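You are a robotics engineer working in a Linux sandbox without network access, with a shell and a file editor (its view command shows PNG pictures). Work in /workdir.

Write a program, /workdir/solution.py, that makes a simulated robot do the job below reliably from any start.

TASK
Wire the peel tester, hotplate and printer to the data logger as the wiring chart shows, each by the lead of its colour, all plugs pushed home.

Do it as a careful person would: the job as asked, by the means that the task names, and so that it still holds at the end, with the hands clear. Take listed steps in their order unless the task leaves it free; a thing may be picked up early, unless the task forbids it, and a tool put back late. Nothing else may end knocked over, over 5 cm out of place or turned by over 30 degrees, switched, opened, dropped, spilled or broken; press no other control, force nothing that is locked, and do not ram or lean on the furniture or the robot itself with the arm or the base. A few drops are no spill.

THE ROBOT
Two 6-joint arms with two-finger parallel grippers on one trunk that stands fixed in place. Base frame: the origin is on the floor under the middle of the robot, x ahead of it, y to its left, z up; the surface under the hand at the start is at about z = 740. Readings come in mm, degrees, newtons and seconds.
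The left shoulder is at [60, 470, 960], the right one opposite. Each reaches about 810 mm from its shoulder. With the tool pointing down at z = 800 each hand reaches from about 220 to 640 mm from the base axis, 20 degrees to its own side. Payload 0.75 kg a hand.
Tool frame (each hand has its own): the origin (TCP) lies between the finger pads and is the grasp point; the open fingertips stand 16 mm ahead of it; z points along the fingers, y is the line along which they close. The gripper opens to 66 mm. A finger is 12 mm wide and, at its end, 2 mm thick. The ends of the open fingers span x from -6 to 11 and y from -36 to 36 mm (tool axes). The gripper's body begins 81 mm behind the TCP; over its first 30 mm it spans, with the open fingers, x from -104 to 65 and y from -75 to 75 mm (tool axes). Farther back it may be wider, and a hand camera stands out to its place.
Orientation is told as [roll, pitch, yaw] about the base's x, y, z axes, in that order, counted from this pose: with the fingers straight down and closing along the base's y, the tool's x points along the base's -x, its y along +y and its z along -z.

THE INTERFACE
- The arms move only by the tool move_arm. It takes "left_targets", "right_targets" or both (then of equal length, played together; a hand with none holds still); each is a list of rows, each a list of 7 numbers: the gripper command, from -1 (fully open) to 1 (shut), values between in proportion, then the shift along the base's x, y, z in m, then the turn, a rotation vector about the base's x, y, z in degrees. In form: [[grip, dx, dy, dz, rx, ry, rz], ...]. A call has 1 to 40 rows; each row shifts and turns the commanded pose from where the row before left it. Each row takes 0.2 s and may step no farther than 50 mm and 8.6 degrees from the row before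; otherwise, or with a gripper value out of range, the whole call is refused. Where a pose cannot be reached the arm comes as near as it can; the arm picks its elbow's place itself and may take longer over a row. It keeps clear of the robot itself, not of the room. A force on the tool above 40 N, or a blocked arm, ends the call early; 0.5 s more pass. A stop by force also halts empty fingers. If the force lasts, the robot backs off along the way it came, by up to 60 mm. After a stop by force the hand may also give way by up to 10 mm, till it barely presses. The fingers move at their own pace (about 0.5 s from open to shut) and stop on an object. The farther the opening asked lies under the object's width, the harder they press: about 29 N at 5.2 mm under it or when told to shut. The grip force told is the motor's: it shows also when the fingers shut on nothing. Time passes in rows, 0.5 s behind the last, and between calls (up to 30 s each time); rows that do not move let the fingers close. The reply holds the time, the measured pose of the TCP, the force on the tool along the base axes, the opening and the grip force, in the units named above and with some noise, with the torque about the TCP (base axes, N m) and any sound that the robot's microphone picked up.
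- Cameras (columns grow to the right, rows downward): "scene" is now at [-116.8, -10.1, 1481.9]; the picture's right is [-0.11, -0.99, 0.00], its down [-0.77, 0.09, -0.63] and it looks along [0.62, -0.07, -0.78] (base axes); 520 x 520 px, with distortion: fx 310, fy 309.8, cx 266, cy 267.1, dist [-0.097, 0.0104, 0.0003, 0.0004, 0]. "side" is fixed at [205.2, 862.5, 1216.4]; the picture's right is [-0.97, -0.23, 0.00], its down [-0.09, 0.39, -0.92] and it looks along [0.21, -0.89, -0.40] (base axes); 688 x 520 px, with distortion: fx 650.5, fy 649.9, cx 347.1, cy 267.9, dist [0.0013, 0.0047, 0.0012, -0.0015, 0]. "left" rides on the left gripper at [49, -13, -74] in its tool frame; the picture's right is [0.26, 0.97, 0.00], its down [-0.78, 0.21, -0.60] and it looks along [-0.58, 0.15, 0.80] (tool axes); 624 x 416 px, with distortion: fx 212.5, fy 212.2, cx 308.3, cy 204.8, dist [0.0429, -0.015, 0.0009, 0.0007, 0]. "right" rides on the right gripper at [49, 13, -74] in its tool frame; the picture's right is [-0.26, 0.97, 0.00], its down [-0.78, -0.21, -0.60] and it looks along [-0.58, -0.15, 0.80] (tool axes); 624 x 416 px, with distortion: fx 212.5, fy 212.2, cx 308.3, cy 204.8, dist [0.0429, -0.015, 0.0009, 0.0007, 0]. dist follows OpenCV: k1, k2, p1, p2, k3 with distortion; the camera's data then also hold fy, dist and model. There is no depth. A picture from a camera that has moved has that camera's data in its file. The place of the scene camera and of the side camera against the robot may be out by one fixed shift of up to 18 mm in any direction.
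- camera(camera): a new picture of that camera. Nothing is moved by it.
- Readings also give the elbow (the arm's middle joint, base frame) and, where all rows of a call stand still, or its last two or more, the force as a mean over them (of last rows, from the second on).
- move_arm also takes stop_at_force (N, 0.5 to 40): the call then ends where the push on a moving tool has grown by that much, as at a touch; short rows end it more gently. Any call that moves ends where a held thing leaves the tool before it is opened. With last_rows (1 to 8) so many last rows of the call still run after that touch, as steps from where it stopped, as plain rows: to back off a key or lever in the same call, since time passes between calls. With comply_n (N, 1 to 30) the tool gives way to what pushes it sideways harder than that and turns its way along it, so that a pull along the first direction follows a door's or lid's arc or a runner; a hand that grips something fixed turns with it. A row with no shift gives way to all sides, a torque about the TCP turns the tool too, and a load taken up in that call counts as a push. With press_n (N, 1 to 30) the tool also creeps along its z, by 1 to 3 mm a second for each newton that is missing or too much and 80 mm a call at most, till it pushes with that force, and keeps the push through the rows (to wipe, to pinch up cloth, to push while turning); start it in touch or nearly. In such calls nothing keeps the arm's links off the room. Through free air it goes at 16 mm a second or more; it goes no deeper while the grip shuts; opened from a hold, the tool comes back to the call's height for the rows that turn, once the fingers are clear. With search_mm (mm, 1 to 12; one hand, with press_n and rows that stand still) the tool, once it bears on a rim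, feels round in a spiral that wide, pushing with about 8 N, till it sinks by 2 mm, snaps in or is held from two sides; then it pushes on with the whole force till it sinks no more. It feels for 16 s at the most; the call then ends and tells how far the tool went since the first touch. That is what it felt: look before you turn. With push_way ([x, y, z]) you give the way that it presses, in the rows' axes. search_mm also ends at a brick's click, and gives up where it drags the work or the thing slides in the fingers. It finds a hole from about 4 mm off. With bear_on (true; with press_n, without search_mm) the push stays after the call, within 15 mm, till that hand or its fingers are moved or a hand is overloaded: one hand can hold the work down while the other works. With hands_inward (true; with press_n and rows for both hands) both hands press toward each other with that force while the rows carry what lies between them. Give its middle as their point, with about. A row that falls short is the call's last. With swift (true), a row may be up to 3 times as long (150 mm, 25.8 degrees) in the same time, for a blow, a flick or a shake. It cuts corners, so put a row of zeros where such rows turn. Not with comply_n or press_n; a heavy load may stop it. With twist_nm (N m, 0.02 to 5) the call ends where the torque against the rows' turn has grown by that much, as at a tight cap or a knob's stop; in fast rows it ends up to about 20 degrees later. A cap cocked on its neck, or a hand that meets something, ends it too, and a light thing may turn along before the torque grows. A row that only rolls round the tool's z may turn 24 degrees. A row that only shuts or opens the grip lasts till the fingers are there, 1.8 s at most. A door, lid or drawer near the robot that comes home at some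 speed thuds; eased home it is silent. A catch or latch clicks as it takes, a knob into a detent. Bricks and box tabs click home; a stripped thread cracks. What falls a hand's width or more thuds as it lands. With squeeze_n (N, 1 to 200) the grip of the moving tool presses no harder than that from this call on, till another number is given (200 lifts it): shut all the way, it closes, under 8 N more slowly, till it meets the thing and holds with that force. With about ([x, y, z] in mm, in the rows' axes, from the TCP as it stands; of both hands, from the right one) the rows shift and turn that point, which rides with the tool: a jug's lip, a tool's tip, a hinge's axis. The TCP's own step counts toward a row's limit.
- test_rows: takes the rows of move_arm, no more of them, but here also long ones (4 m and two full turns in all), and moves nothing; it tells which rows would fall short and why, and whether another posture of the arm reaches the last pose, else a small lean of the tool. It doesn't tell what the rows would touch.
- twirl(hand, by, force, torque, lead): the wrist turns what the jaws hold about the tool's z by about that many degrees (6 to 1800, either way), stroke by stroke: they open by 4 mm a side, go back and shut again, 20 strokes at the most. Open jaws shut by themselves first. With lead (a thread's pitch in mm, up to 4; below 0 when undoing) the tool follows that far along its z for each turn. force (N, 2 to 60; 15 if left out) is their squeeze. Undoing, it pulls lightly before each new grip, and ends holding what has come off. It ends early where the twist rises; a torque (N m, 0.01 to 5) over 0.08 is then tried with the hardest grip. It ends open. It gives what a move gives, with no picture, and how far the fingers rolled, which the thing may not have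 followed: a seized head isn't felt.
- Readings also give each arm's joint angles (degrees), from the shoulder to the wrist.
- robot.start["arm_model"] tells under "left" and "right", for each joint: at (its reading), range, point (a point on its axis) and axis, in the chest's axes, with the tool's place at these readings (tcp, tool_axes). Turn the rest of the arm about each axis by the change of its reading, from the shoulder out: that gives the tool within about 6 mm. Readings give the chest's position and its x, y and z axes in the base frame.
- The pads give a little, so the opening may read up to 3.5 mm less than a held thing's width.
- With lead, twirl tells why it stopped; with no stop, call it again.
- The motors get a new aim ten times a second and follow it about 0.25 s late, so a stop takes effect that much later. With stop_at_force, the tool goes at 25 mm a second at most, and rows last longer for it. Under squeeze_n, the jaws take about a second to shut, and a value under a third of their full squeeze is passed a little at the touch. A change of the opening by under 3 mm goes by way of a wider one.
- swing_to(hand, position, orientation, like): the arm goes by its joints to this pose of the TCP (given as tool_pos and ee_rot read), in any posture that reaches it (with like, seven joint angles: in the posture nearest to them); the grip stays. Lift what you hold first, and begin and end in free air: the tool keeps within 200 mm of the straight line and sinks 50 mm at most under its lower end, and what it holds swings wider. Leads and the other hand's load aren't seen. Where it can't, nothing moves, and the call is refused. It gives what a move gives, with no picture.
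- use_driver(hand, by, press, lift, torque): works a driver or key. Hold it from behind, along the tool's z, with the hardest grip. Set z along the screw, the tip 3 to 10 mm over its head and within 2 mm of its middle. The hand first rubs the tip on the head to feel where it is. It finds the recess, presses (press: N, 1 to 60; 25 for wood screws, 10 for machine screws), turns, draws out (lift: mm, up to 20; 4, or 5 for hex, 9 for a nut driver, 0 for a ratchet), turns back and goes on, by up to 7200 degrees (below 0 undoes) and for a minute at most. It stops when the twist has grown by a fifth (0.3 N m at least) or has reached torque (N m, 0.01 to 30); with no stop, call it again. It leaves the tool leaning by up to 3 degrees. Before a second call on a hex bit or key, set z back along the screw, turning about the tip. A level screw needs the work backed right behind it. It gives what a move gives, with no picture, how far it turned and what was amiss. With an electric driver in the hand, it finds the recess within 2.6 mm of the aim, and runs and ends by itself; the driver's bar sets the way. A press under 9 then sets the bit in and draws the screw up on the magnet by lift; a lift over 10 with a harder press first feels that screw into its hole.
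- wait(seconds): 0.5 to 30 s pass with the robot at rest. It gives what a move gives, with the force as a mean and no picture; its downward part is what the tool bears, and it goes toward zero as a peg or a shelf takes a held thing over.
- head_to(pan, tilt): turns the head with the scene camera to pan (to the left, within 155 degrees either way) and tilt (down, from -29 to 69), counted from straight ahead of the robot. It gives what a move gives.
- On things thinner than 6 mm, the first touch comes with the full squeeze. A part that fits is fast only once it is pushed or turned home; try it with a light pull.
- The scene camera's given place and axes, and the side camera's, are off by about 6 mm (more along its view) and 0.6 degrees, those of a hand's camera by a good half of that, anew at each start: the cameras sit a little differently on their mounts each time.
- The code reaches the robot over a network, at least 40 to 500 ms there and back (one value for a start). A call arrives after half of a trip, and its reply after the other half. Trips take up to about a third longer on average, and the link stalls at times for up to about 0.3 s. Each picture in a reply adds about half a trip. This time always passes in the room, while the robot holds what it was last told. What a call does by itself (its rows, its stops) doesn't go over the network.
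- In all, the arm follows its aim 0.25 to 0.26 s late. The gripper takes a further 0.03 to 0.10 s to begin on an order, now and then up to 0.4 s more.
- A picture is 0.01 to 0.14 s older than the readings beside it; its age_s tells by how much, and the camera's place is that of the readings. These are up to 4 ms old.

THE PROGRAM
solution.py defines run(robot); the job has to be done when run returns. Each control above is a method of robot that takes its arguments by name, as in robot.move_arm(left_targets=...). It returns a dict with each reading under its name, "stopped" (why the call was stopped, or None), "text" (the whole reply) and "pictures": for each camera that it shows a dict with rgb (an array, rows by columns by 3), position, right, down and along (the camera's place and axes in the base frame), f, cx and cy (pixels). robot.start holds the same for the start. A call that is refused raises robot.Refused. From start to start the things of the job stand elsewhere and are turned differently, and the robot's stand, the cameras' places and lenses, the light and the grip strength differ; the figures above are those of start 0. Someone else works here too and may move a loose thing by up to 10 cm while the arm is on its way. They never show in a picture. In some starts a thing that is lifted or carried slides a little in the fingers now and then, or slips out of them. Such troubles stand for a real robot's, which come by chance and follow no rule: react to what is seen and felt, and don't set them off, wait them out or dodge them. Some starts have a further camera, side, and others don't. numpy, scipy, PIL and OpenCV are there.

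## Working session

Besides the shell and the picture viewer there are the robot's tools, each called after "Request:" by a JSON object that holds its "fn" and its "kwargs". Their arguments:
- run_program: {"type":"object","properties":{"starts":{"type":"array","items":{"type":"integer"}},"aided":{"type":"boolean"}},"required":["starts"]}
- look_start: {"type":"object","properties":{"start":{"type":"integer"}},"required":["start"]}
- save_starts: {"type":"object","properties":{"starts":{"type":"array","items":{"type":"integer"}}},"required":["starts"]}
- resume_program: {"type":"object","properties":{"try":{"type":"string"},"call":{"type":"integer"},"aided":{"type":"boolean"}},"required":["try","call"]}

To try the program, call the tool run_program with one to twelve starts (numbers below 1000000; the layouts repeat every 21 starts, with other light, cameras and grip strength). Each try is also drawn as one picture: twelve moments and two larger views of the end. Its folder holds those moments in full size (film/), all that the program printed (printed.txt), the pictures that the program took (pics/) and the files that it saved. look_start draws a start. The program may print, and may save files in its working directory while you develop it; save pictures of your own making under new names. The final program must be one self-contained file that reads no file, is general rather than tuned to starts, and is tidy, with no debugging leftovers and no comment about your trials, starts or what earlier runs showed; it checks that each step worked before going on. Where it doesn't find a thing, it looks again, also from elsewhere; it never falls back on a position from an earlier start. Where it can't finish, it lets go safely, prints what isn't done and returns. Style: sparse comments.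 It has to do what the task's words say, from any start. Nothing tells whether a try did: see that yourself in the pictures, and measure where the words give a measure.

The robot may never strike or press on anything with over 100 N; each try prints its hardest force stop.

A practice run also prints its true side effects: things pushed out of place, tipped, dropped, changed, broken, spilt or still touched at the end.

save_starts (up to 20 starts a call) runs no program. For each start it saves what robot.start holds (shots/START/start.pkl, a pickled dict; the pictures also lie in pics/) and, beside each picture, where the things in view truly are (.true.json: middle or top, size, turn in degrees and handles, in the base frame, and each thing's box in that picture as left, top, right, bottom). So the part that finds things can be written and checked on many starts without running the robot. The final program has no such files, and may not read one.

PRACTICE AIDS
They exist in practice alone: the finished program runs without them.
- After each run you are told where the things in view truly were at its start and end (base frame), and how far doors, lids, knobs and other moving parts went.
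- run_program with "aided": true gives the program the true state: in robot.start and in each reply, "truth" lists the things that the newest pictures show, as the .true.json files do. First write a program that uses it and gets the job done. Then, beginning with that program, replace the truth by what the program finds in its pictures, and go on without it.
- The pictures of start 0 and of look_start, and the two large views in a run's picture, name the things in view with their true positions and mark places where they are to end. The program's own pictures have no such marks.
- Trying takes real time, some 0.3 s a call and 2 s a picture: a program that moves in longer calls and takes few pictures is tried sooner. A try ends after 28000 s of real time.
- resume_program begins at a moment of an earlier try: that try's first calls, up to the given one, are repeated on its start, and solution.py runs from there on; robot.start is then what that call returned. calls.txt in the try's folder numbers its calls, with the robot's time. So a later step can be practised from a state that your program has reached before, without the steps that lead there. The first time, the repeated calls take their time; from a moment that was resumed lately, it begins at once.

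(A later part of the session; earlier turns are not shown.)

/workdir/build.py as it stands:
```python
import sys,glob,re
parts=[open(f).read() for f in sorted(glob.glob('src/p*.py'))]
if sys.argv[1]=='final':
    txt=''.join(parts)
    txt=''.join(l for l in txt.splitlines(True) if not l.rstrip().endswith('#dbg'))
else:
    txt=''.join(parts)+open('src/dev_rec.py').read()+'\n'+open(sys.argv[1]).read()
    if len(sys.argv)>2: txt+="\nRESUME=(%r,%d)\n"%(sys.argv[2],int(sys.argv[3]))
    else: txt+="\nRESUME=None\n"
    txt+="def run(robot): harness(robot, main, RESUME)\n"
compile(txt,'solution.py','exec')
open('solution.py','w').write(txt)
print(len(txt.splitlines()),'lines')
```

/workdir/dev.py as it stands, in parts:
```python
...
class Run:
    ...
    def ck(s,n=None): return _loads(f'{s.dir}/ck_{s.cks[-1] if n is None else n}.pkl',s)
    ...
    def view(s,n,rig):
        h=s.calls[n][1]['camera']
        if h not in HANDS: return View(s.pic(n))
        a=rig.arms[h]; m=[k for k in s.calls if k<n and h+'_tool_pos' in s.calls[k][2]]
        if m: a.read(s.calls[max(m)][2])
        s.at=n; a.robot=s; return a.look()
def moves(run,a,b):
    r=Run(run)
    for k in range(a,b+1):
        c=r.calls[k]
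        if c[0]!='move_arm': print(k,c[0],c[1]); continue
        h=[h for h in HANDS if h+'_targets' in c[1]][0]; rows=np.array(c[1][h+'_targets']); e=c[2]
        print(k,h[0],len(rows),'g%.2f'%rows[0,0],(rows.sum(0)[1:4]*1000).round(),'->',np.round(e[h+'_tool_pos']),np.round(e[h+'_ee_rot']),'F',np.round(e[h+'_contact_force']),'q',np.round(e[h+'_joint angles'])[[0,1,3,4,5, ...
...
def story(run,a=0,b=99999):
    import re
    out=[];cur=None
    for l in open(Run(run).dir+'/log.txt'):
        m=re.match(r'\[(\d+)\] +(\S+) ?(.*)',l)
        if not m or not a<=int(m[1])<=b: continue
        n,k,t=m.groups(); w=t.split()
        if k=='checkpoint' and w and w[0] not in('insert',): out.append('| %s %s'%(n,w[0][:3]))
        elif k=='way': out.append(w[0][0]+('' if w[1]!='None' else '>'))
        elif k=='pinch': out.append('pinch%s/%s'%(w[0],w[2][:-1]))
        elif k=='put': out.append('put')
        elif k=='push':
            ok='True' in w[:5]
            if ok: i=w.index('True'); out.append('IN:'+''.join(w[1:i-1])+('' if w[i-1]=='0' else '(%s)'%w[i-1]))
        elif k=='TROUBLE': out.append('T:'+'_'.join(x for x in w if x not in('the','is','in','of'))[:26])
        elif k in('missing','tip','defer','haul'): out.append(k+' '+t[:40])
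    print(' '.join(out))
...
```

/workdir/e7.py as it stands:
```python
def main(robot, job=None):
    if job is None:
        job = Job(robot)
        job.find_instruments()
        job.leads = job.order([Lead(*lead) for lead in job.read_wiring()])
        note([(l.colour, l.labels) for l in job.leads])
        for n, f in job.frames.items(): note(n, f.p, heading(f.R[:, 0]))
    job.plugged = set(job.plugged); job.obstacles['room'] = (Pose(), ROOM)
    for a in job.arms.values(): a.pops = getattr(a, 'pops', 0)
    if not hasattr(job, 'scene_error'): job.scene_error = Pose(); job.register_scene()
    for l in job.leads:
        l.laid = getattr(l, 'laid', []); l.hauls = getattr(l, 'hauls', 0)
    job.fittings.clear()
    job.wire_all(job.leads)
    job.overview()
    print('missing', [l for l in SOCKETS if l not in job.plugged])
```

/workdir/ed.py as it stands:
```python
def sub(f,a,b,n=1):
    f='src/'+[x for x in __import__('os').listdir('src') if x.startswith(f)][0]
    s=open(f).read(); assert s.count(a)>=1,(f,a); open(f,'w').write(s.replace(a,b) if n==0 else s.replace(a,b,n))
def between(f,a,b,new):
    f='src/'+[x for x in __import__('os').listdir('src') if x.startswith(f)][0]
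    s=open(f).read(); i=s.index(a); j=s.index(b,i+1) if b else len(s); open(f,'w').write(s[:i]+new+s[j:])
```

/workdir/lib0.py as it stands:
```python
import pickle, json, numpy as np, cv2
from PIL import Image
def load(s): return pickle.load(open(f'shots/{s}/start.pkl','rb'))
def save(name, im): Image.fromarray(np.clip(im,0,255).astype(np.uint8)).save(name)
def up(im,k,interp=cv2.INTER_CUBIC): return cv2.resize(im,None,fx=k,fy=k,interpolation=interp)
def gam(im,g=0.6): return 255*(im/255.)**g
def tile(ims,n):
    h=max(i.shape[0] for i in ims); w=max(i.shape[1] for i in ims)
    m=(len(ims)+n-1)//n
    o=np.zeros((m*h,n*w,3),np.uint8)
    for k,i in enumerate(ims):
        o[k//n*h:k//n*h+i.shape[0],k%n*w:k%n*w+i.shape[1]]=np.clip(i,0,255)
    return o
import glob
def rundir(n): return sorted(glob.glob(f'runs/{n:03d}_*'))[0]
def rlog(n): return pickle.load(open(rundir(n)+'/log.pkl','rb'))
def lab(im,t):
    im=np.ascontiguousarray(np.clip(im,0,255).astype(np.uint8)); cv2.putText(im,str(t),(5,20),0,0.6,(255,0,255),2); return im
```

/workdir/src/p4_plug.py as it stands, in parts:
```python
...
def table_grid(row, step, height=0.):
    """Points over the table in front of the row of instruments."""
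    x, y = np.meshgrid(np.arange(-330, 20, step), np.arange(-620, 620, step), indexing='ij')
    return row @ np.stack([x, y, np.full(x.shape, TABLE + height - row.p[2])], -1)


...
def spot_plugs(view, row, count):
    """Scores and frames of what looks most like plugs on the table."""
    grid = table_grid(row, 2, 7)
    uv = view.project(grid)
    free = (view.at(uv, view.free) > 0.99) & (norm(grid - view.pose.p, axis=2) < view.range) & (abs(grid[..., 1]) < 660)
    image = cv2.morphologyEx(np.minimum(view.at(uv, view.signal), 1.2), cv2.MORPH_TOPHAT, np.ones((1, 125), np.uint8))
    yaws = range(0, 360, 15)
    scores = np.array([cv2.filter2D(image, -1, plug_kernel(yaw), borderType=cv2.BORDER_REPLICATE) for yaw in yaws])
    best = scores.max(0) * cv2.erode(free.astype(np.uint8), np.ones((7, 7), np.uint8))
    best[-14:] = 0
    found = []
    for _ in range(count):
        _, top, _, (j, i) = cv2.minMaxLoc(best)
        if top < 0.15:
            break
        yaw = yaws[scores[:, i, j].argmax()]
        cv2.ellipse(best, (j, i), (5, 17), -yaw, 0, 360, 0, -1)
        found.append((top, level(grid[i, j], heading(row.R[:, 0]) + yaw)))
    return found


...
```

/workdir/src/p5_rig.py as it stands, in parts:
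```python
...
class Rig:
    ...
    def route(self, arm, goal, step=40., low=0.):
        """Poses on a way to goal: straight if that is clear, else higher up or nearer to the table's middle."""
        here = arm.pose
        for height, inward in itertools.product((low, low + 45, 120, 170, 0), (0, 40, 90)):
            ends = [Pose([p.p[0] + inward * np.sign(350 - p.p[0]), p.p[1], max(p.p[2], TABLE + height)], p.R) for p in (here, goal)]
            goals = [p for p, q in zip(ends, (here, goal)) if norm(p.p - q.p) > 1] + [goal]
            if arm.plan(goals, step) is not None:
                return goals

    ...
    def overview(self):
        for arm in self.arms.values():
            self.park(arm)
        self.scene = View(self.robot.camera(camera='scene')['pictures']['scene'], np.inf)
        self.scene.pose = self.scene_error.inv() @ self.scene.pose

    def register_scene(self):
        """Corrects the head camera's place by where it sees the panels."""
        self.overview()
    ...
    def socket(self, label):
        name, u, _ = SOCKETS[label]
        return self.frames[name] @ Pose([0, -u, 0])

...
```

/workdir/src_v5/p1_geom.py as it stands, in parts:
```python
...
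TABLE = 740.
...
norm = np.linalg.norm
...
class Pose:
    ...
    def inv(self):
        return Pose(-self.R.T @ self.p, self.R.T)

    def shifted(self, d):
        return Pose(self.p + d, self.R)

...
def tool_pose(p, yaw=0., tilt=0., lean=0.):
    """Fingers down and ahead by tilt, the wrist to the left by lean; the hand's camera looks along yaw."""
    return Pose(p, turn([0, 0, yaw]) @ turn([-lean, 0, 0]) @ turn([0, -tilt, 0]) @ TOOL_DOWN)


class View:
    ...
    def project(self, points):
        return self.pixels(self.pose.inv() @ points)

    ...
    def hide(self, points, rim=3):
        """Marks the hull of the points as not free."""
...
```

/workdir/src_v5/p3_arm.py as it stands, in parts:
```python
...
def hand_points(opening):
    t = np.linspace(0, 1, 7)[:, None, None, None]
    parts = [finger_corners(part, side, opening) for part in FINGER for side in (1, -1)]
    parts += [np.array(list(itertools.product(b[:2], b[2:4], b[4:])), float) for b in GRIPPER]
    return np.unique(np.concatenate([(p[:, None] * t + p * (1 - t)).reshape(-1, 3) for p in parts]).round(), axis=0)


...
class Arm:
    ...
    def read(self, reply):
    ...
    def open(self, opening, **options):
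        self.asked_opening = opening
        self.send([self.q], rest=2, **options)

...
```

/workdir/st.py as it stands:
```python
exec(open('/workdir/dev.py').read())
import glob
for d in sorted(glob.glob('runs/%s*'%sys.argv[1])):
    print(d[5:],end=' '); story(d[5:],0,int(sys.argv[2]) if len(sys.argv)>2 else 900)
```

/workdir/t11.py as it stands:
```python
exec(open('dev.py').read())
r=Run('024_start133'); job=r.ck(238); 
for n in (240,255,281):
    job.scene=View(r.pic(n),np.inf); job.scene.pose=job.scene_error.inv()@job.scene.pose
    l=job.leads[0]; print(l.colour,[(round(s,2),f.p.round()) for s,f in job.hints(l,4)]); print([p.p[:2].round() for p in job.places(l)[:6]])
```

```bash
cd /workdir && python3 - <<'EOF'
from ed import *
sub('p5',"            ends = [Pose([p.p[0] + inward * np.sign(350 - p.p[0]), p.p[1], max(p.p[2], TABLE + height)], p.R) for p in (here, goal)]\n",
"            ends = [end.shifted([inward * np.sign(350 - x), -inward * np.sign(y) * (abs(y) > 500), max(0, TABLE + height - z)])\n                    for end in (here, goal) for x, y, z in [end.p]]\n")
sub('p5',"        self.scene.pose = self.scene_error.inv() @ self.scene.pose\n","        self.scene.pose = self.scene_error.inv() @ self.scene.pose\n        for arm in self.arms.values():\n            self.scene.hide(arm.pose @ hand_points(66))\n")
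EOF
cat >> t11.py <<'EOF'
job=r.ck(238)
v=job.scene; v.free[:]=1
for a in job.arms.values(): v.hide(tool_pose([320, 490 * a.side, TABLE + 220])@hand_points(66))
im=v.rgb*(0.6+0.4*v.free[...,None]); im[...,0]+=80*(1-v.free)
g=table_grid(job.row,2,0)
for e in (g[0],g[-1],g[:,0],g[:,-1]):
    for p in v.project(e[::4]): cv2.circle(im,tuple(np.rint(p).astype(int)),0,(0,255,0))
save('v/a.png',up(im[100:400],2))
EOF
python3 t11.py >/dev/null
```

```text
(no output)
```

View /workdir/v/a.png

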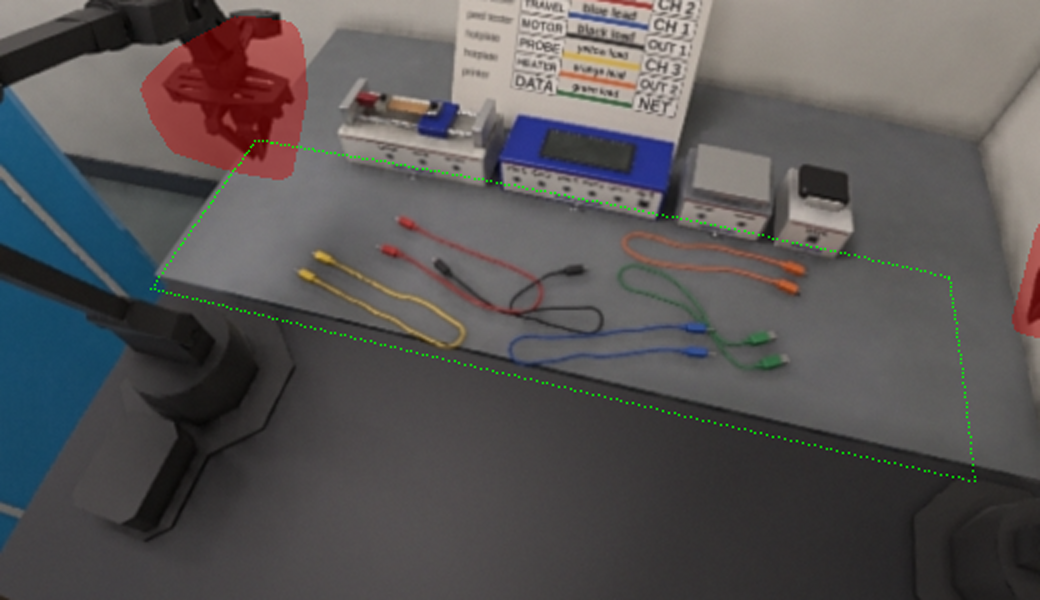

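```bash
cd /workdir && python3 - <<'EOF'
from ed import *
sub('p4_',"    best[-14:] = 0\n","    best[:12] = best[-14:] = 0\n")
EOF
python3 build.py e7.py
```

```text
1847 lines
```

Request:
{"fn": "run_program", "kwargs": {"starts": [154,156,164,160,161,162,163,165]}}

```text
start 154: the program ran to its end; ended at 1045 s after 609 calls; force stops 0; side effects: none; picture: runs/025_start154/film.png
truly, at the start (base frame, mm): red lead middle [466.0, 321.0, 745.0]; red plug middle [390.0, 449.0, 746.0], turned 26.0 degrees; red plug middle [426.0, 466.0, 746.0], turned 26.0 degrees; blue lead middle [301.0, 26.0, 742.0]; blue plug middle [304.0, -125.0, 746.0], turned -171.0 degrees; blue plug middle [344.0, -120.0, 746.0], turned -171.0 degrees; black lead middle [423.0, 166.0, 742.0]; black plug middle [432.0, 315.0, 746.0], turned -11.0 degrees; black plug middle [471.0, 307.0, 746.0], turned -11.0 degrees; yellow lead middle [270.0, 324.0, 742.0]; yellow plug middle [286.0, 474.0, 746.0], turned -14.0 degrees; yellow plug middle [325.0, 465.0, 746.0], turned -14.0 degrees; orange lead middle [480.0, -107.0, 742.0]; orange plug middle [454.0, -249.0, 746.0], turned 166.0 degrees; orange plug middle [493.0, -258.0, 746.0], turned 166.0 degrees; green lead middle [374.0, -99.0, 742.0]
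truly, at the end (base frame, mm): red lead middle [421.0, 280.0, 766.0]; red plug middle [523.0, 163.0, 776.0], turned -90.0 degrees; red plug middle [523.0, 430.0, 776.0], turned -129.0 degrees; blue lead middle [387.0, 288.0, 757.0]; blue plug middle [523.0, 370.0, 776.0], turned -90.0 degrees; blue plug middle [523.0, 205.0, 776.0], turned -90.0 degrees; black lead middle [403.0, 233.0, 756.0]; black plug middle [521.0, 310.0, 776.0], turned -90.0 degrees; black plug middle [521.0, 79.0, 776.0], turned -90.0 degrees; yellow lead middle [442.0, 26.0, 767.0]; yellow plug middle [523.0, 121.0, 776.0], turned -90.0 degrees; yellow plug middle [523.0, -98.0, 776.0], turned 89.0 degrees; orange lead middle [415.0, -51.0, 752.0]; orange plug middle [520.0, 37.0, 775.0], turned -90.0 degrees; orange plug middle [521.0, -162.0, 776.0], turned -91.0 degrees; green lead middle [480.0, -113.0, 755.0]
missing []

start 156: the program ran to its end; ended at 1239 s after 751 calls; force stops 0; side effects: none; picture: runs/025_start156/film.png
truly, at the start (base frame, mm): red lead middle [411.0, 267.0, 746.0]; red plug middle [441.0, 413.0, 746.0], turned -20.0 degrees; red plug middle [479.0, 399.0, 746.0], turned -20.0 degrees; blue lead middle [383.0, -92.0, 743.0]; blue plug middle [298.0, -212.0, 746.0], turned 148.0 degrees; blue plug middle [327.0, -239.0, 746.0], turned 155.0 degrees; black lead middle [462.0, 164.0, 742.0]; black plug middle [459.0, 314.0, 746.0], turned -6.0 degrees; black plug middle [499.0, 309.0, 746.0], turned -6.0 degrees; yellow lead middle [377.0, 96.0, 744.0]; yellow plug middle [340.0, 244.0, 746.0], turned 3.0 degrees; yellow plug middle [380.0, 246.0, 746.0], turned 4.0 degrees; orange lead middle [499.0, -172.0, 753.0]; orange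 plug middle [451.0, -313.0, 746.0], turned 133.0 degrees; orange plug middle [491.0, -319.0, 746.0], turned 177.0 degrees; green lead middle [449.0, -243.0, 742.0]
truly, at the end (base frame, mm): red lead middle [452.0, 151.0, 765.0]; red plug middle [523.0, 330.0, 776.0], turned 91.0 degrees; red plug middle [523.0, 64.0, 776.0], turned 89.0 degrees; blue lead middle [471.0, 156.0, 764.0]; blue plug middle [523.0, 105.0, 776.0], turned -90.0 degrees; blue plug middle [523.0, 270.0, 776.0], turned 88.0 degrees; black lead middle [448.0, 75.0, 754.0]; black plug middle [521.0, -20.0, 776.0], turned -92.0 degrees; black plug middle [521.0, 210.0, 776.0], turned -90.0 degrees; yellow lead middle [453.0, -23.0, 764.0]; yellow plug middle [522.0, 21.0, 775.0], turned -90.0 degrees; yellow plug middle [523.0, -197.0, 776.0], turned 91.0 degrees; orange lead middle [471.0, -125.0, 759.0]; orange plug middle [521.0, -262.0, 776.0], turned -90.0 degrees; orange plug middle [521.0, -62.0, 776.0], turned -93.0 degrees; green lead middle [448.0, -204.0, 761.0]
missing []

start 164: the program ran to its end; ended at 1521 s after 756 calls; force stops 0; side effects: none; picture: runs/025_start164/film.png
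truly, at the start (base frame, mm): red lead middle [351.0, 217.0, 743.0]; red plug middle [387.0, 362.0, 746.0], turned -21.0 degrees; red plug middle [425.0, 348.0, 746.0], turned -21.0 degrees; blue lead middle [313.0, -273.0, 742.0]; blue plug middle [298.0, -424.0, 746.0], turned -178.0 degrees; blue plug middle [338.0, -422.0, 746.0], turned -178.0 degrees; black lead middle [355.0, 90.0, 742.0]; black plug middle [388.0, 236.0, 746.0], turned -21.0 degrees; black plug middle [426.0, 222.0, 746.0], turned -21.0 degrees; yellow lead middle [240.0, 78.0, 742.0]; yellow plug middle [206.0, 225.0, 746.0], turned 5.0 degrees; yellow plug middle [246.0, 229.0, 746.0], turned 5.0 degrees; orange lead middle [397.0, -108.0, 742.0]; orange plug middle [364.0, -254.0, 747.0], turned 175.0 degrees; orange plug middle [404.0, -257.0, 746.0], turned 175.0 degrees; green lead middle [369.0, -277.0, 745.0]
truly, at the end (base frame, mm): red lead middle [352.0, 183.0, 757.0]; red plug middle [473.0, 330.0, 776.0], turned -90.0 degrees; red plug middle [473.0, 63.0, 776.0], turned -91.0 degrees; blue lead middle [365.0, 143.0, 759.0]; blue plug middle [473.0, 270.0, 776.0], turned -90.0 degrees; blue plug middle [473.0, 105.0, 776.0], turned -90.0 degrees; black lead middle [343.0, 81.0, 751.0]; black plug middle [470.0, 210.0, 776.0], turned -88.0 degrees; black plug middle [470.0, -21.0, 775.0], turned -91.0 degrees; yellow lead middle [353.0, -84.0, 761.0]; yellow plug middle [473.0, -198.0, 775.0], turned -90.0 degrees; yellow plug middle [473.0, 21.0, 776.0], turned 92.0 degrees; orange lead middle [332.0, -165.0, 754.0]; orange plug middle [471.0, -262.0, 776.0], turned -91.0 degrees; orange plug middle [471.0, -63.0, 776.0], turned -90.0 degrees; green lead middle [358.0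, -251.0, 755.0]
missing []

start 160: the program ran to its end; ended at 2012 s after 1080 calls; force stops 0; side effects: none; picture: runs/025_start160/film.png
truly, at the start (base frame, mm): red lead middle [368.0, 115.0, 743.0]; red plug middle [352.0, 267.0, 746.0], turned -2.0 degrees; red plug middle [395.0, 263.0, 746.0], turned -5.0 degrees; blue lead middle [343.0, -207.0, 742.0]; blue plug middle [267.0, -349.0, 746.0], turned 156.0 degrees; blue plug middle [309.0, -345.0, 746.0], turned 152.0 degrees; black lead middle [493.0, 157.0, 742.0]; black plug middle [461.0, 303.0, 746.0], turned 5.0 degrees; black plug middle [501.0, 307.0, 746.0], turned 5.0 degrees; yellow lead middle [341.0, 225.0, 742.0]; yellow plug middle [377.0, 374.0, 746.0], turned -17.0 degrees; yellow plug middle [413.0, 356.0, 746.0], turned -17.0 degrees; orange lead middle [505.0, -228.0, 742.0]; orange plug middle [460.0, -358.0, 746.0], turned 149.0 degrees; orange plug middle [494.0, -379.0, 746.0], turned 149.0 degrees; green lead middle [396.0, -144.0, 744.0]
truly, at the end (base frame, mm): red lead middle [445.0, 122.0, 781.0]; red plug middle [523.0, 329.0, 776.0], turned -88.0 degrees; red plug middle [522.0, 63.0, 776.0], turned -89.0 degrees; blue lead middle [459.0, 163.0, 764.0]; blue plug middle [523.0, 105.0, 776.0], turned -82.0 degrees; blue plug middle [523.0, 270.0, 776.0], turned -90.0 degrees; black lead middle [481.0, 75.0, 754.0]; black plug middle [521.0, 209.0, 776.0], turned -88.0 degrees; black plug middle [521.0, -21.0, 776.0], turned -92.0 degrees; yellow lead middle [438.0, -48.0, 770.0]; yellow plug middle [523.0, 21.0, 776.0], turned -91.0 degrees; yellow plug middle [523.0, -197.0, 776.0], turned 88.0 degrees; orange lead middle [436.0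, -135.0, 763.0]; orange plug middle [521.0, -63.0, 776.0], turned -90.0 degrees; orange plug middle [521.0, -262.0, 776.0], turned 89.0 degrees; green lead middle [401.0, -249.0, 759.0]
missing []

start 161: the program ran to its end; ended at 1748 s after 854 calls; force stops 1, the hardest at 40 N; side effects: none; picture: runs/025_start161/film.png
truly, at the start (base frame, mm): red lead middle [451.0, 162.0, 743.0]; red plug middle [425.0, 311.0, 746.0], turned 3.0 degrees; red plug middle [465.0, 313.0, 746.0], turned 3.0 degrees; blue lead middle [388.0, -353.0, 742.0]; blue plug middle [397.0, -505.0, 746.0], turned -169.0 degrees; blue plug middle [436.0, -497.0, 746.0], turned -169.0 degrees; black lead middle [487.0, 91.0, 742.0]; black plug middle [444.0, 234.0, 746.0], turned 9.0 degrees; black plug middle [483.0, 240.0, 746.0], turned 9.0 degrees; yellow lead middle [320.0, 148.0, 742.0]; yellow plug middle [297.0, 297.0, 746.0], turned 1.0 degrees; yellow plug middle [337.0, 298.0, 746.0], turned 1.0 degrees; orange lead middle [406.0, -170.0, 743.0]; orange plug middle [435.0, -316.0, 746.0], turned -168.0 degrees; orange plug middle [473.0, -303.0, 746.0], turned -161.0 degrees; green lead middle [354.0, -178.0, 744.0]
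truly, at the end (base frame, mm): red lead middle [455.0, 48.0, 760.0]; red plug middle [523.0, -36.0, 776.0], turned -91.0 degrees; red plug middle [523.0, 230.0, 776.0], turned -89.0 degrees; blue lead middle [455.0, -2.0, 767.0]; blue plug middle [523.0, 170.0, 776.0], turned -89.0 degrees; blue plug middle [523.0, 5.0, 776.0], turned -89.0 degrees; black lead middle [461.0, -7.0, 757.0]; black plug middle [521.0, 110.0, 776.0], turned 90.0 degrees; black plug middle [520.0, -121.0, 775.0], turned -12.0 degrees; yellow lead middle [417.0, -202.0, 775.0]; yellow plug middle [523.0, -79.0, 776.0], turned -90.0 degrees; yellow plug middle [523.0, -298.0, 776.0], turned 76.0 degrees; orange lead middle [438.0, -234.0, 764.0]; orange plug middle [521.0, -362.0, 776.0], turned 100.0 degrees; orange plug middle [521.0, -163.0, 776.0], turned -90.0 degrees; green lead middle [443.0, -271.0, 768.0]
missing []

start 162: the program ran to its end; ended at 1164 s after 632 calls; force stops 0; side effects: none; picture: runs/025_start162/film.png
truly, at the start (base frame, mm): red lead middle [417.0, 274.0, 742.0]; red plug middle [387.0, 421.0, 746.0], turned 7.0 degrees; red plug middle [427.0, 425.0, 746.0], turned 5.0 degrees; blue lead middle [272.0, -59.0, 742.0]; blue plug middle [274.0, -211.0, 746.0], turned -172.0 degrees; blue plug middle [313.0, -205.0, 746.0], turned -172.0 degrees; black lead middle [492.0, 150.0, 742.0]; black plug middle [450.0, 294.0, 746.0], turned 14.0 degrees; black plug middle [488.0, 299.0, 746.0], turned 9.0 degrees; yellow lead middle [317.0, 219.0, 742.0]; yellow plug middle [265.0, 361.0, 746.0], turned 12.0 degrees; yellow plug middle [305.0, 370.0, 746.0], turned 12.0 degrees; orange lead middle [481.0, 5.0, 745.0]; orange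 plug middle [437.0, -132.0, 746.0], turned 163.0 degrees; orange plug middle [475.0, -144.0, 746.0], turned 163.0 degrees; green lead middle [429.0, -130.0, 742.0]
truly, at the end (base frame, mm): red lead middle [439.0, 251.0, 759.0]; red plug middle [523.0, 380.0, 776.0], turned -90.0 degrees; red plug middle [523.0, 113.0, 776.0], turned -90.0 degrees; blue lead middle [416.0, 249.0, 762.0]; blue plug middle [523.0, 155.0, 776.0], turned -90.0 degrees; blue plug middle [522.0, 320.0, 776.0], turned -89.0 degrees; black lead middle [477.0, 104.0, 756.0]; black plug middle [521.0, 260.0, 776.0], turned -90.0 degrees; black plug middle [521.0, 29.0, 776.0], turned -89.0 degrees; yellow lead middle [426.0, -46.0, 773.0]; yellow plug middle [523.0, 71.0, 776.0], turned -90.0 degrees; yellow plug middle [523.0, -148.0, 776.0], turned -164.0 degrees; orange lead middle [410.0, -110.0, 753.0]; orange plug middle [520.0, -12.0, 776.0], turned -90.0 degrees; orange plug middle [521.0, -212.0, 776.0], turned -90.0 degrees; green lead middle [450.0, -168.0, 756.0]
missing []

start 163: the program ran to its end; ended at 1110 s after 599 calls; force stops 0; side effects: none; picture: runs/025_start163/film.png
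truly, at the start (base frame, mm): red lead middle [341.0, 102.0, 742.0]; red plug middle [354.0, 253.0, 746.0], turned -12.0 degrees; red plug middle [393.0, 245.0, 746.0], turned -12.0 degrees; blue lead middle [345.0, -104.0, 743.0]; blue plug middle [277.0, -226.0, 746.0], turned 172.0 degrees; blue plug middle [308.0, -259.0, 746.0], turned 158.0 degrees; black lead middle [472.0, 245.0, 742.0]; black plug middle [455.0, 393.0, 746.0], turned -1.0 degrees; black plug middle [495.0, 393.0, 746.0], turned -1.0 degrees; yellow lead middle [300.0, 292.0, 742.0]; yellow plug middle [365.0, 429.0, 746.0], turned -33.0 degrees; yellow plug middle [399.0, 407.0, 746.0], turned -33.0 degrees; orange lead middle [411.0, -145.0, 743.0]; orange plug middle [441.0, -292.0, 746.0], turned -159.0 degrees; orange plug middle [478.0, -277.0, 746.0], turned -158.0 degrees; green lead middle [454.0, -219.0, 747.0]
truly, at the end (base frame, mm): red lead middle [406.0, 245.0, 759.0]; red plug middle [523.0, 380.0, 776.0], turned 90.0 degrees; red plug middle [523.0, 113.0, 776.0], turned 90.0 degrees; blue lead middle [463.0, 180.0, 761.0]; blue plug middle [523.0, 155.0, 776.0], turned -83.0 degrees; blue plug middle [523.0, 320.0, 776.0], turned -86.0 degrees; black lead middle [423.0, 136.0, 759.0]; black plug middle [521.0, 29.0, 776.0], turned -91.0 degrees; black plug middle [521.0, 260.0, 776.0], turned -90.0 degrees; yellow lead middle [409.0, -41.0, 754.0]; yellow plug middle [523.0, -147.0, 776.0], turned -92.0 degrees; yellow plug middle [523.0, 71.0, 776.0], turned -90.0 degrees; orange lead middle [473.0, -38.0, 754.0]; orange plug middle [521.0, -13.0, 776.0], turned -92.0 degrees; orange plug middle [520.0, -211.0, 775.0], turned -93.0 degrees; green lead middle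 [388.0, -183.0, 756.0]
missing []

start 165: the program ran to its end; ended at 1062 s after 586 calls; force stops 0; side effects: none; picture: runs/025_start165/film.png
truly, at the start (base frame, mm): red lead middle [394.0, 57.0, 742.0]; red plug middle [347.0, 200.0, 746.0], turned 11.0 degrees; red plug middle [386.0, 208.0, 746.0], turned 11.0 degrees; blue lead middle [300.0, -74.0, 743.0]; blue plug middle [283.0, -225.0, 746.0], turned -172.0 degrees; blue plug middle [325.0, -224.0, 746.0], turned 179.0 degrees; black lead middle [483.0, 221.0, 742.0]; black plug middle [437.0, 363.0, 746.0], turned 10.0 degrees; black plug middle [476.0, 370.0, 746.0], turned 10.0 degrees; yellow lead middle [336.0, 202.0, 743.0]; yellow plug middle [267.0, 337.0, 746.0], turned 20.0 degrees; yellow plug middle [304.0, 350.0, 746.0], turned 20.0 degrees; orange lead middle [441.0, -227.0, 742.0]; orange plug middle [449.0, -377.0, 746.0], turned -169.0 degrees; orange plug middle [489.0, -369.0, 746.0], turned -169.0 degrees; green lead middle [343.0, -182.0, 742.0]
truly, at the end (base frame, mm): red lead middle [425.0, 141.0, 756.0]; red plug middle [523.0, 330.0, 776.0], turned -89.0 degrees; red plug middle [523.0, 63.0, 776.0], turned -90.0 degrees; blue lead middle [482.0, 214.0, 780.0]; blue plug middle [523.0, 105.0, 776.0], turned -90.0 degrees; blue plug middle [523.0, 270.0, 776.0], turned -90.0 degrees; black lead middle [466.0, 94.0, 758.0]; black plug middle [520.0, -20.0, 776.0], turned -92.0 degrees; black plug middle [521.0, 210.0, 776.0], turned -90.0 degrees; yellow lead middle [410.0, -80.0, 758.0]; yellow plug middle [523.0, 21.0, 776.0], turned -90.0 degrees; yellow plug middle [523.0, -198.0, 776.0], turned -91.0 degrees; orange lead middle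 [468.0, -105.0, 756.0]; orange plug middle [521.0, -63.0, 776.0], turned -90.0 degrees; orange plug middle [521.0, -262.0, 776.0], turned -90.0 degrees; green lead middle [407.0, -238.0, 758.0]
missing []
```

```bash
cd /workdir; python3 st.py 025 1300 | cut -c1-1300; cat > gv.py <<'EOF'
exec(open('dev.py').read())
import re
ims=[]
for d in sorted(glob.glob('runs/%s*'%sys.argv[1])):
    r=Run(d[5:]); log=open(d+'/log.txt').read(); job=r.ck(); gaps={}
    for m in re.finditer(r'\[(\d+)\] +gap ([A-Z]+(?: \d)?) (\d+) (\S+) (\S+) \[(.*?)\]',log): gaps[m[2]]=(int(m[1]),float(m[6].split()[0]),float(m[5]))
    print(d[5:],' '.join('%s:%.1f'%(k.replace(' ',''),-v[1]) for k,v in gaps.items()), 'pops',sum(str(c[2].get('heard')).count('pop') for c in r.calls.values()),'thuds',sum(str(c[2].get('heard')).count('thud') for c in r.calls.values()),'stops',[(n,str(c[2]['stopped'])[25:60]) for n,c in r.calls.items() if c[2].get('stopped')])
    for l in ('NET','DATA'):
        if l not in gaps: continue
        v=r.view(gaps[l][0],job); c=v.project(job.socket(l)@[-8,0,0]); im=cv2.getRectSubPix(v.rgb,(100,80),(float(c[0]),float(c[1])))
        ims.append(lab(up(im*min(2,130/np.median(im)),2),d[-3:]+l))
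save('v/a.png',tile(ims,8))
EOF
python3 gv.py 025
```

```text
025_start154 | 45 bla l IN:OUT1 | 77 bla l IN:MOTOR | 108 blu l T:something_way_fingers | 119 blu l T:something_way_fingers | 130 blu l l pinch1/2.2 put | 150 blu l pinch2/2.7 put | 169 blu l IN:CH1 | 203 blu l IN:TRAVEL | 237 yel l IN:CH3 | 272 yel l> put | 287 yel r pinch2/2.5 put | 306 yel r IN:PROBE(1) | 348 ora r IN:HEATER | 380 ora r IN:OUT2 | 411 red l l IN:CH2 | 446 red l pinch7/2.9 put | 469 red l pinch1/3.3 put | 487 red l IN:LOAD | 520 gre r IN:DATA | 550 gre r IN:NET | 582 che missing []
025_start156 | 47 yel l l T:yellow_plug_did_not_go_int put | 164 yel l IN:CH3(3) | 229 yel l> pinch2/2.3 put | 248 yel r IN:PROBE | 284 blu r> put | 301 blu l IN:CH1 | 335 blu r> put | 350 blu l T:left_arm_was_stopped:_stop | 365 blu l T:fingers_are_15.5_mm_apart, | 381 blu l pinch0/5.8 put | 397 blu l IN:TRAVEL | 432 bla l IN:MOTOR | 465 bla r IN:OUT1 | 500 ora r IN:OUT2 | 534 ora r pinch1/2.5 put | 553 ora r IN:HEATER | 585 red l IN:CH2 | 617 red l IN:LOAD(1) | 657 gre r IN:NET | 691 gre r IN:DATA | 724 che missing []
025_start160 | 47 bla l T:fingers_have_no_good_hold_ | 64 bla l IN:MOTOR | 95 bla l T:fingers_have_no_good_hold_ | 113 bla l pinch1/3.2 put | 132 bla r IN:OUT1 | 167 red l IN:CH2(1) | 211 red l pinch2/2.7 put | 230 red l IN:LOAD | 262 blu r> put | 278 blu l IN:CH1 | 315 blu r> put | 330 blu l IN:TRAVEL | 363 yel l IN:CH3 | 398 yel l> pinch4/2.2 put | 417 yel r IN:PROBE | 450 ora r IN:OUT2 | 482 ora r IN:HEATER | 514 gre r r pinch1/4.3 T:fingers_did_not_get_green_ | 537 gre r r pinch1/4.6 T:fingers_did_not_get_green_ | 561 gre r r pinch3/2.5 put | 584 gre r T:right_arm_has_no_way_there | 588 gre r T:right_arm_has_no_way_there | 592 gre r pinch0/0.0 T:fingers_did_not_get_green_ | 607 gre r IN:NET | 640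 gre r pinch3/2.7 put | 657 gre r tip 12.10 put | 673 che missing ['DATA'] | 696 gre r tip 11.90 put | 712 gre r tip 12.30 put | 728 gre r tip 12.00 put | 744 gre r tip 12.20 put | 762 gre r tip 12.10 put | 777 gre r tip 11.90 put | 793 gre r tip 11.90 put | 810 gre r tip 12.00 put | 828 gre r tip 12.30 put | 843 che missing ['DATA'] | 866 gre r tip 12.10 put | 881 gre r tip 11.80 put | 897 gre r T:green_plug_did_not_go_into put | 1023 gre r IN:DATA | 1053 che missing []
025_start161 | 49 blu r IN:CH1(1) | 91 blu r> put | 106 blu l T:something_way_fingers | 119 blu l T:something_way_fingers | 132 blu l pinch2/2.1 put | 150 blu l IN:TRAVEL | 187 ora r IN:OUT2 | 221 ora r pinch5/3.0 put | 243 ora r T:no_orange_plug_lies_there_ | 257 ora r T:no_orange_plug_lies_there_ | 300 ora r T:no_orange_plug_lies_there_ | 320 ora r pinch5/1.8 put | 350 ora r IN:HEATER | 380 gre r IN:NET | 413 gre r IN:DATA | 444 yel l IN:CH3 | 480 yel r T:right_arm_has_no_way_there put | 502 yel r IN:PROBE | 533 bla l T:no_black_plug_lies_there_n | 543 bla l T:black_plug_did_not_go_into put | 666 bla r IN:OUT1 | 700 bla l pinch1/1.9 put | 718 bla l IN:MOTOR | 755 red l IN:LOAD | 790 red l IN:CH2 | 826 che missing []
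025_start162 | 50 bla l IN:OUT1 | 83 bla l IN:MOTOR | 116 blu l IN:CH1(3) | 186 blu l T:something_way_fingers | 197 blu l T:left_arm_has_no_way_there put | 219 blu l pinch6/1.8 put | 241 blu l pinch3/0.0 T:fingers_did_not_get_blue_l | 256 blu l pinch3/0.0 T:fingers_did_not_get_blue_l | 275 blu l IN:TRAVEL | 316 ora r IN:HEATER | 348 ora r IN:OUT2 | 378 gre r IN:DATA | 409 gre r IN:NET | 443 yel l IN:CH3 | 479 yel l> put | 496 yel r IN:PROBE(1) | 537 red l IN:CH2 | 569 red l IN:LOAD | 600 che missing []
025_start163 | 50 blu r> put | 64 blu l IN:CH1 | 98 blu r> put | 114 blu l IN:TRAVEL | 148 yel l IN:CH3 | 180 yel l> put | 196 yel r IN:PROBE | 228 bla l IN:MOTOR | 261 bla l IN:OUT1 | 292 ora r r pinch3/2.3 put | 314 ora r IN:HEATER | 345 ora r pinch9/2.6 put | 365 ora r pinch1/3.6 put | 384 ora l IN:OUT2 | 414 gre r IN:DATA(1) | 458 gre N> pinch2/2.6 put | 479 gre r IN:NET | 510 red l IN:CH2 | 540 red l IN:LOAD | 571 che missing []
025_start164 | 48 bla l IN:OUT1 | 81 bla l IN:MOTOR(1) | 124 blu r T:blue_plug_did_not_go_into_ put | 179 blu l IN:CH1 | 213 blu r> put | 231 blu l IN:TRAVEL | 265 ora r IN:OUT2 | 297 ora r IN:HEATER | 328 gre r IN:NET | 363 gre r IN:DATA | 394 yel l T:fingers_have_no_good_hold_ | 416 yel l> T:something_way_fingers | 429 yel l> pinch5/2.9 put | 450 yel l IN:CH3(6) | 558 yel pinch2/2.5 haul [255.35  4.71 746. ] [59.28 -0.82 0. ] l> put | 620 yel r IN:PROBE(1) | 661 red l IN:CH2 | 695 red l IN:LOAD | 728 che missing []
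025_start165 | 50 red l IN:CH2(1) | 91 red l IN:LOAD | 122 blu r> put | 139 blu l IN:CH1(1) | 184 blu l T:something_way_fingers | 195 blu l T:left_arm_has_no_way_there put | 215 blu l IN:TRAVEL | 255 ora r IN:OUT2 | 288 ora r IN:HEATER | 323 yel l IN:CH3(2) | 380 yel l> put | 395 yel r IN:PROBE | 429 bla l IN:MOTOR | 461 bla l IN:OUT1 | 492 gre r IN:NET | 526 gre r IN:DATA | 559 che missing []
025_start154 DATA:0.4 HEATER:0.3 PROBE:1.0 NET:1.2 OUT2:0.9 OUT1:-1.8 CH3:0.3 CH2:0.5 CH1:0.2 MOTOR:-1.9 TRAVEL:0.7 LOAD:0.9 pops 0 thuds 0 stops []
025_start156 DATA:-0.1 HEATER:-0.3 PROBE:0.5 NET:0.2 OUT2:0.2 OUT1:-0.8 CH3:1.6 CH2:0.2 CH1:0.3 MOTOR:-0.7 TRAVEL:0.1 LOAD:0.2 pops 0 thuds 1 stops [(361, 'nd): the held thing left the tool; ')]
025_start160 HEATER:0.0 PROBE:0.6 NET:0.2 OUT2:-0.1 OUT1:-1.1 CH3:0.8 CH2:1.6 CH1:0.4 MOTOR:-0.7 TRAVEL:0.4 LOAD:0.4 DATA:0.2 pops 0 thuds 0 stops []
025_start161 DATA:0.6 HEATER:0.2 PROBE:0.9 NET:1.0 OUT2:0.3 OUT1:-1.4 CH3:0.5 CH2:0.1 CH1:1.0 MOTOR:-1.5 TRAVEL:0.4 LOAD:0.6 pops 0 thuds 1 stops [(556, 'nd): the force on the tool passed i')]
025_start162 DATA:0.9 HEATER:0.5 PROBE:0.7 NET:1.0 OUT2:0.1 OUT1:-1.9 CH3:0.7 CH2:0.4 CH1:0.7 MOTOR:-1.9 TRAVEL:0.5 LOAD:0.7 pops 0 thuds 0 stops []
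025_start163 DATA:0.7 HEATER:1.3 PROBE:0.3 NET:0.4 OUT2:0.3 OUT1:-1.2 CH3:0.5 CH2:0.7 CH1:0.1 MOTOR:-0.9 TRAVEL:0.2 LOAD:0.3 pops 0 thuds 0 stops []
025_start164 DATA:1.6 HEATER:0.4 PROBE:1.1 NET:0.6 OUT2:0.2 OUT1:-0.7 CH3:0.4 CH2:0.4 CH1:0.3 MOTOR:-2.0 TRAVEL:0.3 LOAD:0.5 pops 0 thuds 0 stops []
025_start165 DATA:-0.0 HEATER:0.1 PROBE:0.6 NET:0.5 OUT2:0.0 OUT1:-1.1 CH3:0.5 CH2:0.8 CH1:0.5 MOTOR:-0.8 TRAVEL:0.4 LOAD:0.8 pops 0 thuds 0 stops []
```

View /workdir/v/a.png

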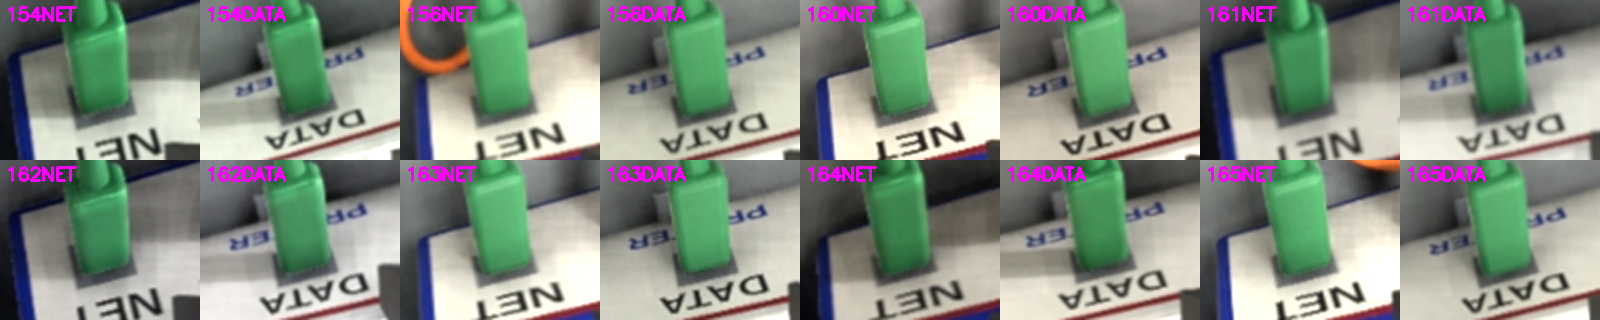

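```bash
cd /workdir && cp -r src src_v6 && L(){ ./lg $1 | awk -F'[][]' -v a=$2 -v b=$3 '$2>=a && $2<=b' | cut -c1-150; }; L 025_start154 108 130 | grep -v plugs; L 025_start161 106 132 | grep -v plugs;  L 025_start162 186 205 | grep -v plugs; python3 -c "
exec(open('dev.py').read())
moves('025_start154',113,118); moves('025_start161',112,118)
"
```

```text
[108] checkpoint blue ['CH 1', 'TRAVEL']
[112] way left CH 1 [ 301.75 -122.7 746.72] [ 0. -15. 0.]
[115] above [ 303.58 -121.97 745.43] [ 5.77 1.23 -0.06] 1 1.00
[115] room 0 [0.09 0. ] 5 7
[117] down [-4.38 1.82 -4.47] 24 1.00 [-2.4 6.5 2.5]
[117] TROUBLE something is in the way of the fingers
[119] checkpoint blue ['CH 1', 'TRAVEL']
[123] way left CH 1 [ 301.8 -122.78 746.79] [ 0. -15. 0.]
[126] above [ 303.4 -122.05 745.63] [ 5.41 1.28 -0.06] 1 1.00
[126] room 0 [0.12 0. ] 7 7
[128] down [ 3.09 4.89 -6.35] 26 0.90 [ 2. -2. 1.6]
[128] TROUBLE something is in the way of the fingers
[130] checkpoint blue ['CH 1', 'TRAVEL']
[106] checkpoint blue ['TRAVEL']
[110] way left TRAVEL [414.72 72.33 745.94] [ -6. -15. 1.]
[113] above [413.52 71.7 745.19] [-38.86 1.14 0.4 ] 0.83 0.98
[113] room 24 [0. 0.38] 7 0.50
[115] down [ -5.33 7.27 -10.05] 19.50 9.87 [-0.9 0.8 9.8]
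[115] TROUBLE something is in the way of the fingers
[119] checkpoint blue ['TRAVEL']
[125] way left TRAVEL [415.67 71.55 746.16] [ -6. -15. 1.]
[128] above [414.87 70.97 745.41] [-40.88 1.05 0.39] 0.79 0.95
[128] room 16 [0.02 0.38] 7 0.50
[130] down [ -6.42 4.17 -10.2 ] 19.50 9.96 [0.8 2.3 8.7]
[130] TROUBLE something is in the way of the fingers
[132] checkpoint blue ['TRAVEL']
[186] checkpoint blue ['TRAVEL']
[190] way left TRAVEL [ 308.57 -142.56 747.13] [ 6. -22. -1.]
[193] above [ 311.59 -142.2 744.97] [ 7.13 1.32 -0.08] 1 0.99
[193] room 0 [0.12 0. ] 7 7
[195] down [ 0.28 2.59 -6.98] 26 1.93 [-2.1 4.9 0.9]
[195] TROUBLE something is in the way of the fingers
[197] checkpoint blue ['TRAVEL']
[201] way left TRAVEL [ 308.5 -142.28 746.68] [ 6. -22. -1.]
[204] above [ 311.73 -142.1 745.16] [ 6.15 0.84 -0.05] 1 0.96
[204] room 0 [0.06 0. ] 7 7
113 r 12 g-1.00 [  11. -344.  156.] -> [ 321. -489.  965.] [ 1. -1. -1.] F [ 3. -0.  0.] q [ -4. -16. 125.   1.  70.  -4.] 65.9  
114 l 25 g0.09 [ -30. -612. -184.] -> [ 294. -118.  783.] [  1. -14. -83.] F [ 1. -2.  2.] q [ 68.  62.  42.   3.  62. -16.] 29.8  
115 camera {'camera': 'left'}
116 l 3 g0.27 [  7.  -4. -11.] -> [ 300. -120.  766.] [  3. -15. -82.] F [-2.  4.  1.] q [ 68.  64.  41.   1.  60. -15.] 23.7  
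117 l 6 g0.27 [ 5. -4. -2.] -> [ 304. -124.  765.] [  3. -16. -82.] F [-2.  6.  2.] q [ 67.  65.  40.   2.  59. -15.] 23.7  
118 l 2 g-0.05 [0. 0. 0.] -> [ 305. -127.  766.] [  3. -17. -82.] F [ 2. -3.  1.] q [ 67.  65.  40.   2.  58. -15.] 34.8  
112 l 7 g0.09 [  1. -14. -16.] -> [409.  74. 794.] [-44. -12.  55.] F [-2.  2.  1.] q [  57.   35.  107.  -92.   24. -168.] 29.7  
113 camera {'camera': 'left'}
114 l 4 g0.41 [-11.   4. -23.] -> [399.  74. 774.] [-46. -11.  55.] F [ 1. -0.  1.] q [  58.   38.  110. -109.   26. -150.] 19.0  
115 l 6 g0.41 [ 8. -4. -5.] -> [407.  66. 774.] [-49. -11.  55.] F [-1.  1. 10.] q [  58.   39.  108. -113.   27. -146.] 18.2  
116 l 2 g0.12 [0. 0. 0.] -> [408.  64. 779.] [-49. -11.  56.] F [-0.  0.  5.] q [  59.   39.  108. -113.   28. -146.] 28.9  
117 l 4 g0.12 [-16.   0.  60.] -> [390.  74. 814.] [-49. -12.  55.] F [ 2. -4. -4.] q [  60.   31.  112. -105.   27. -154.] 29.7  
118 r 2 g0.02 [0. 0. 0.] -> [ 325. -486.  979.] [ 0. -1.  0.] F [ 1. -0. -1.] q [ -4. -16. 123.   0.  72.  -4.] 32.2  
```

```bash
cd /workdir && python3 - <<'EOF'
import re,glob,numpy as np
np.set_printoptions(precision=1,suppress=True,linewidth=200)
R=[]
for f in sorted(glob.glob('runs/02[45]*/log.txt')):
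    for l in open(f):
        m=re.match(r'\[(\d+)\] down \[(.*?)\] (\S+) (\S+) \[(.*?)\]',l)
        if m: R.append((f[14:17],int(m[1]),np.array(m[2].split(),float),float(m[4]),np.array(m[5].split(),float)))
M=np.array([np.linalg.norm(r[2]) for r in R]); F=np.array([r[4][2] for r in R])
print(len(R),np.percentile(M,[50,80,90,95]),np.percentile(F[M<2],[5,50,90,99]))
for r,m in zip(R,M):
    if m>3: print(*r)
EOF
cat > t12.py <<'EOF'
exec(open('dev.py').read())
L=lambda run,a,b: os.system("./lg %s | awk -F'[][]' '$2>=%d && $2<=%d' | grep -v plugs | cut -c1-150"%(run,a,b))
L('025_start162',204,214); moves('025_start162',209,213); L('025_start161',488,496); L('025_start165',204,210); L('025_start160',584,592)
EOF
python3 t12.py
```

```text
362 [1.4 1.9 2.5 3.6] [1.1 2.  4.6 9.3]
126 224 [3.2 0.5 0.5] 0.12 [-5.6 -3.7  3.1]
126 380 [-2.1  3.6 -8.1] 0.33 [-2.2  3.2  0.6]
129 172 [-4.3 -3.6 -2.2] 0.55 [0.4 0.6 1.6]
129 225 [-2.2  2.1 -1.9] 0.0 [ 0.6 -0.1  2. ]
129 389 [-1.4  2.4 -3. ] 0.56 [-0.7  1.   2.3]
133 322 [ 0.6  4.6 -5.3] 0.71 [-0.1 -1.3  1.7]
133 822 [1.6 2.8 1.1] 0.49 [-2.9 -6.3  3.8]
137 107 [-1.1 -1.6 -3. ] 1.77 [-1.5 -2.4  1.9]
137 327 [-1.7 -0.2 -3. ] 0.0 [-8.6 -3.8 19.7]
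137 360 [-2.5 -1.7 -3.6] 0.0 [-9.  -4.2 16.4]
143 267 [-1.5  3.1 -5.6] 1.27 [-0.4  1.2  2.3]
146 326 [-0.9  4.4 -4.7] 0.0 [-5.2  7.2  1. ]
154 117 [-4.4  1.8 -4.5] 1.0 [-2.4  6.5  2.5]
154 128 [ 3.1  4.9 -6.3] 0.9 [ 2.  -2.   1.6]
160 73 [-0.7  2.9 -0.6] 0.64 [-0.4  0.3  1.6]
160 104 [-2.4  3.  -1.5] 2.59 [-0.3  1.2  1.6]
160 124 [-0.7 -3.8  1.4] 1.34 [-2.5  0.8  2.3]
160 604 [-0.5  1.2 -3.7] 0.38 [-0.2 -1.1  1.2]
161 115 [ -5.3   7.3 -10.1] 9.87 [-0.9  0.8  9.8]
161 130 [ -6.4   4.2 -10.2] 9.96 [0.8 2.3 8.7]
162 58 [ 2.4 -1.6  1. ] 3.89 [-2.6  1.6  6. ]
162 195 [ 0.3  2.6 -7. ] 1.93 [-2.1  4.9  0.9]
164 372 [2.9 1.6 1.4] 0.0 [-2.8 -0.5  1.1]
164 427 [-1.9  1.4 -8.7] 1.24 [-2.6  5.8 25.1]
165 193 [ -4.1   3.8 -10.2] 0.34 [-3.5  6.9  8.1]
[204] above [ 311.73 -142.1 745.16] [ 6.15 0.84 -0.05] 1 0.96
[204] room 0 [0.06 0. ] 7 7
[207] down [-1.44 -0.53 0.34] 26 1.76 [-1. 2.6 1.1]
[211] hold 11.10 [-0.91 1.32 15.35] [-0.41 1.32 -0.53 1.06 -0.42 0.19] 0.61 1.00
[212] TROUBLE the left arm has no way there
[213] put down [363.88 291.46 746. ] 0.00 False
[490] down [1.84 0.73 0.13] 26 0.76 [ -5.7 -10.3 5. ]
[494] hold 10.90 [-0.47 -0.03 14.59] [-0.16 -0.03 0.65 -0.35 -0.52 0.06] 0.93 1.00
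[495] TROUBLE the right arm has no way there
[496] put down [ 358.98 -302.45 746. ] 0.00 False
[205] down [-0.61 0.75 0.65] 17.50 0.66 [-1.8 4.5 0.1]
[207] hold 10.70 [ 0.42 0.36 14.03] [-0.22 0.36 -0.53 0.33 -0.66 0.35] 0.63 1.00
[208] TROUBLE the left arm has no way there
[209] put down [363.94 299.99 746. ] 0.00 False
[584] checkpoint green ['NET', 'DATA']
[588] way right NET [ 254.35 -121.04 747.08] [ 6. -29. -2.]
[588] TROUBLE the right arm has no way there
[588] checkpoint green ['NET', 'DATA']
[592] way right NET [ 254.15 -120.87 747.32] [ 6. -29. -2.]
[592] TROUBLE the right arm has no way there
[592] checkpoint green ['NET', 'DATA']
209 l 2 g0.55 [-6. -0. -2.] -> [ 306. -133.  757.] [  7. -20. -99.] F [-3.  9.  1.] q [ 66.  64.  45.   6.  50. -34.] 14.6  
210 l 2 g1.00 [0. 0. 0.] -> [ 306. -133.  757.] [  7. -20. -99.] F [-3.  7.  2.] q [ 66.  64.  45.   6.  51. -34.] 11.1  
211 camera {'camera': 'left'}
212 l 3 g1.00 [ 2. -4. 57.] -> [ 304. -135.  791.] [  7. -20. -98.] F [ 0. -1. -3.] q [ 67.  62.  42.   5.  56. -33.] 11.1  
213 l 2 g1.00 [-16.   3.  -5.] -> [ 288. -134.  790.] [  7. -20. -99.] F [  4. -11.  -2.] q [ 68.  59.  48.   5.  52. -32.] 11.1  
```

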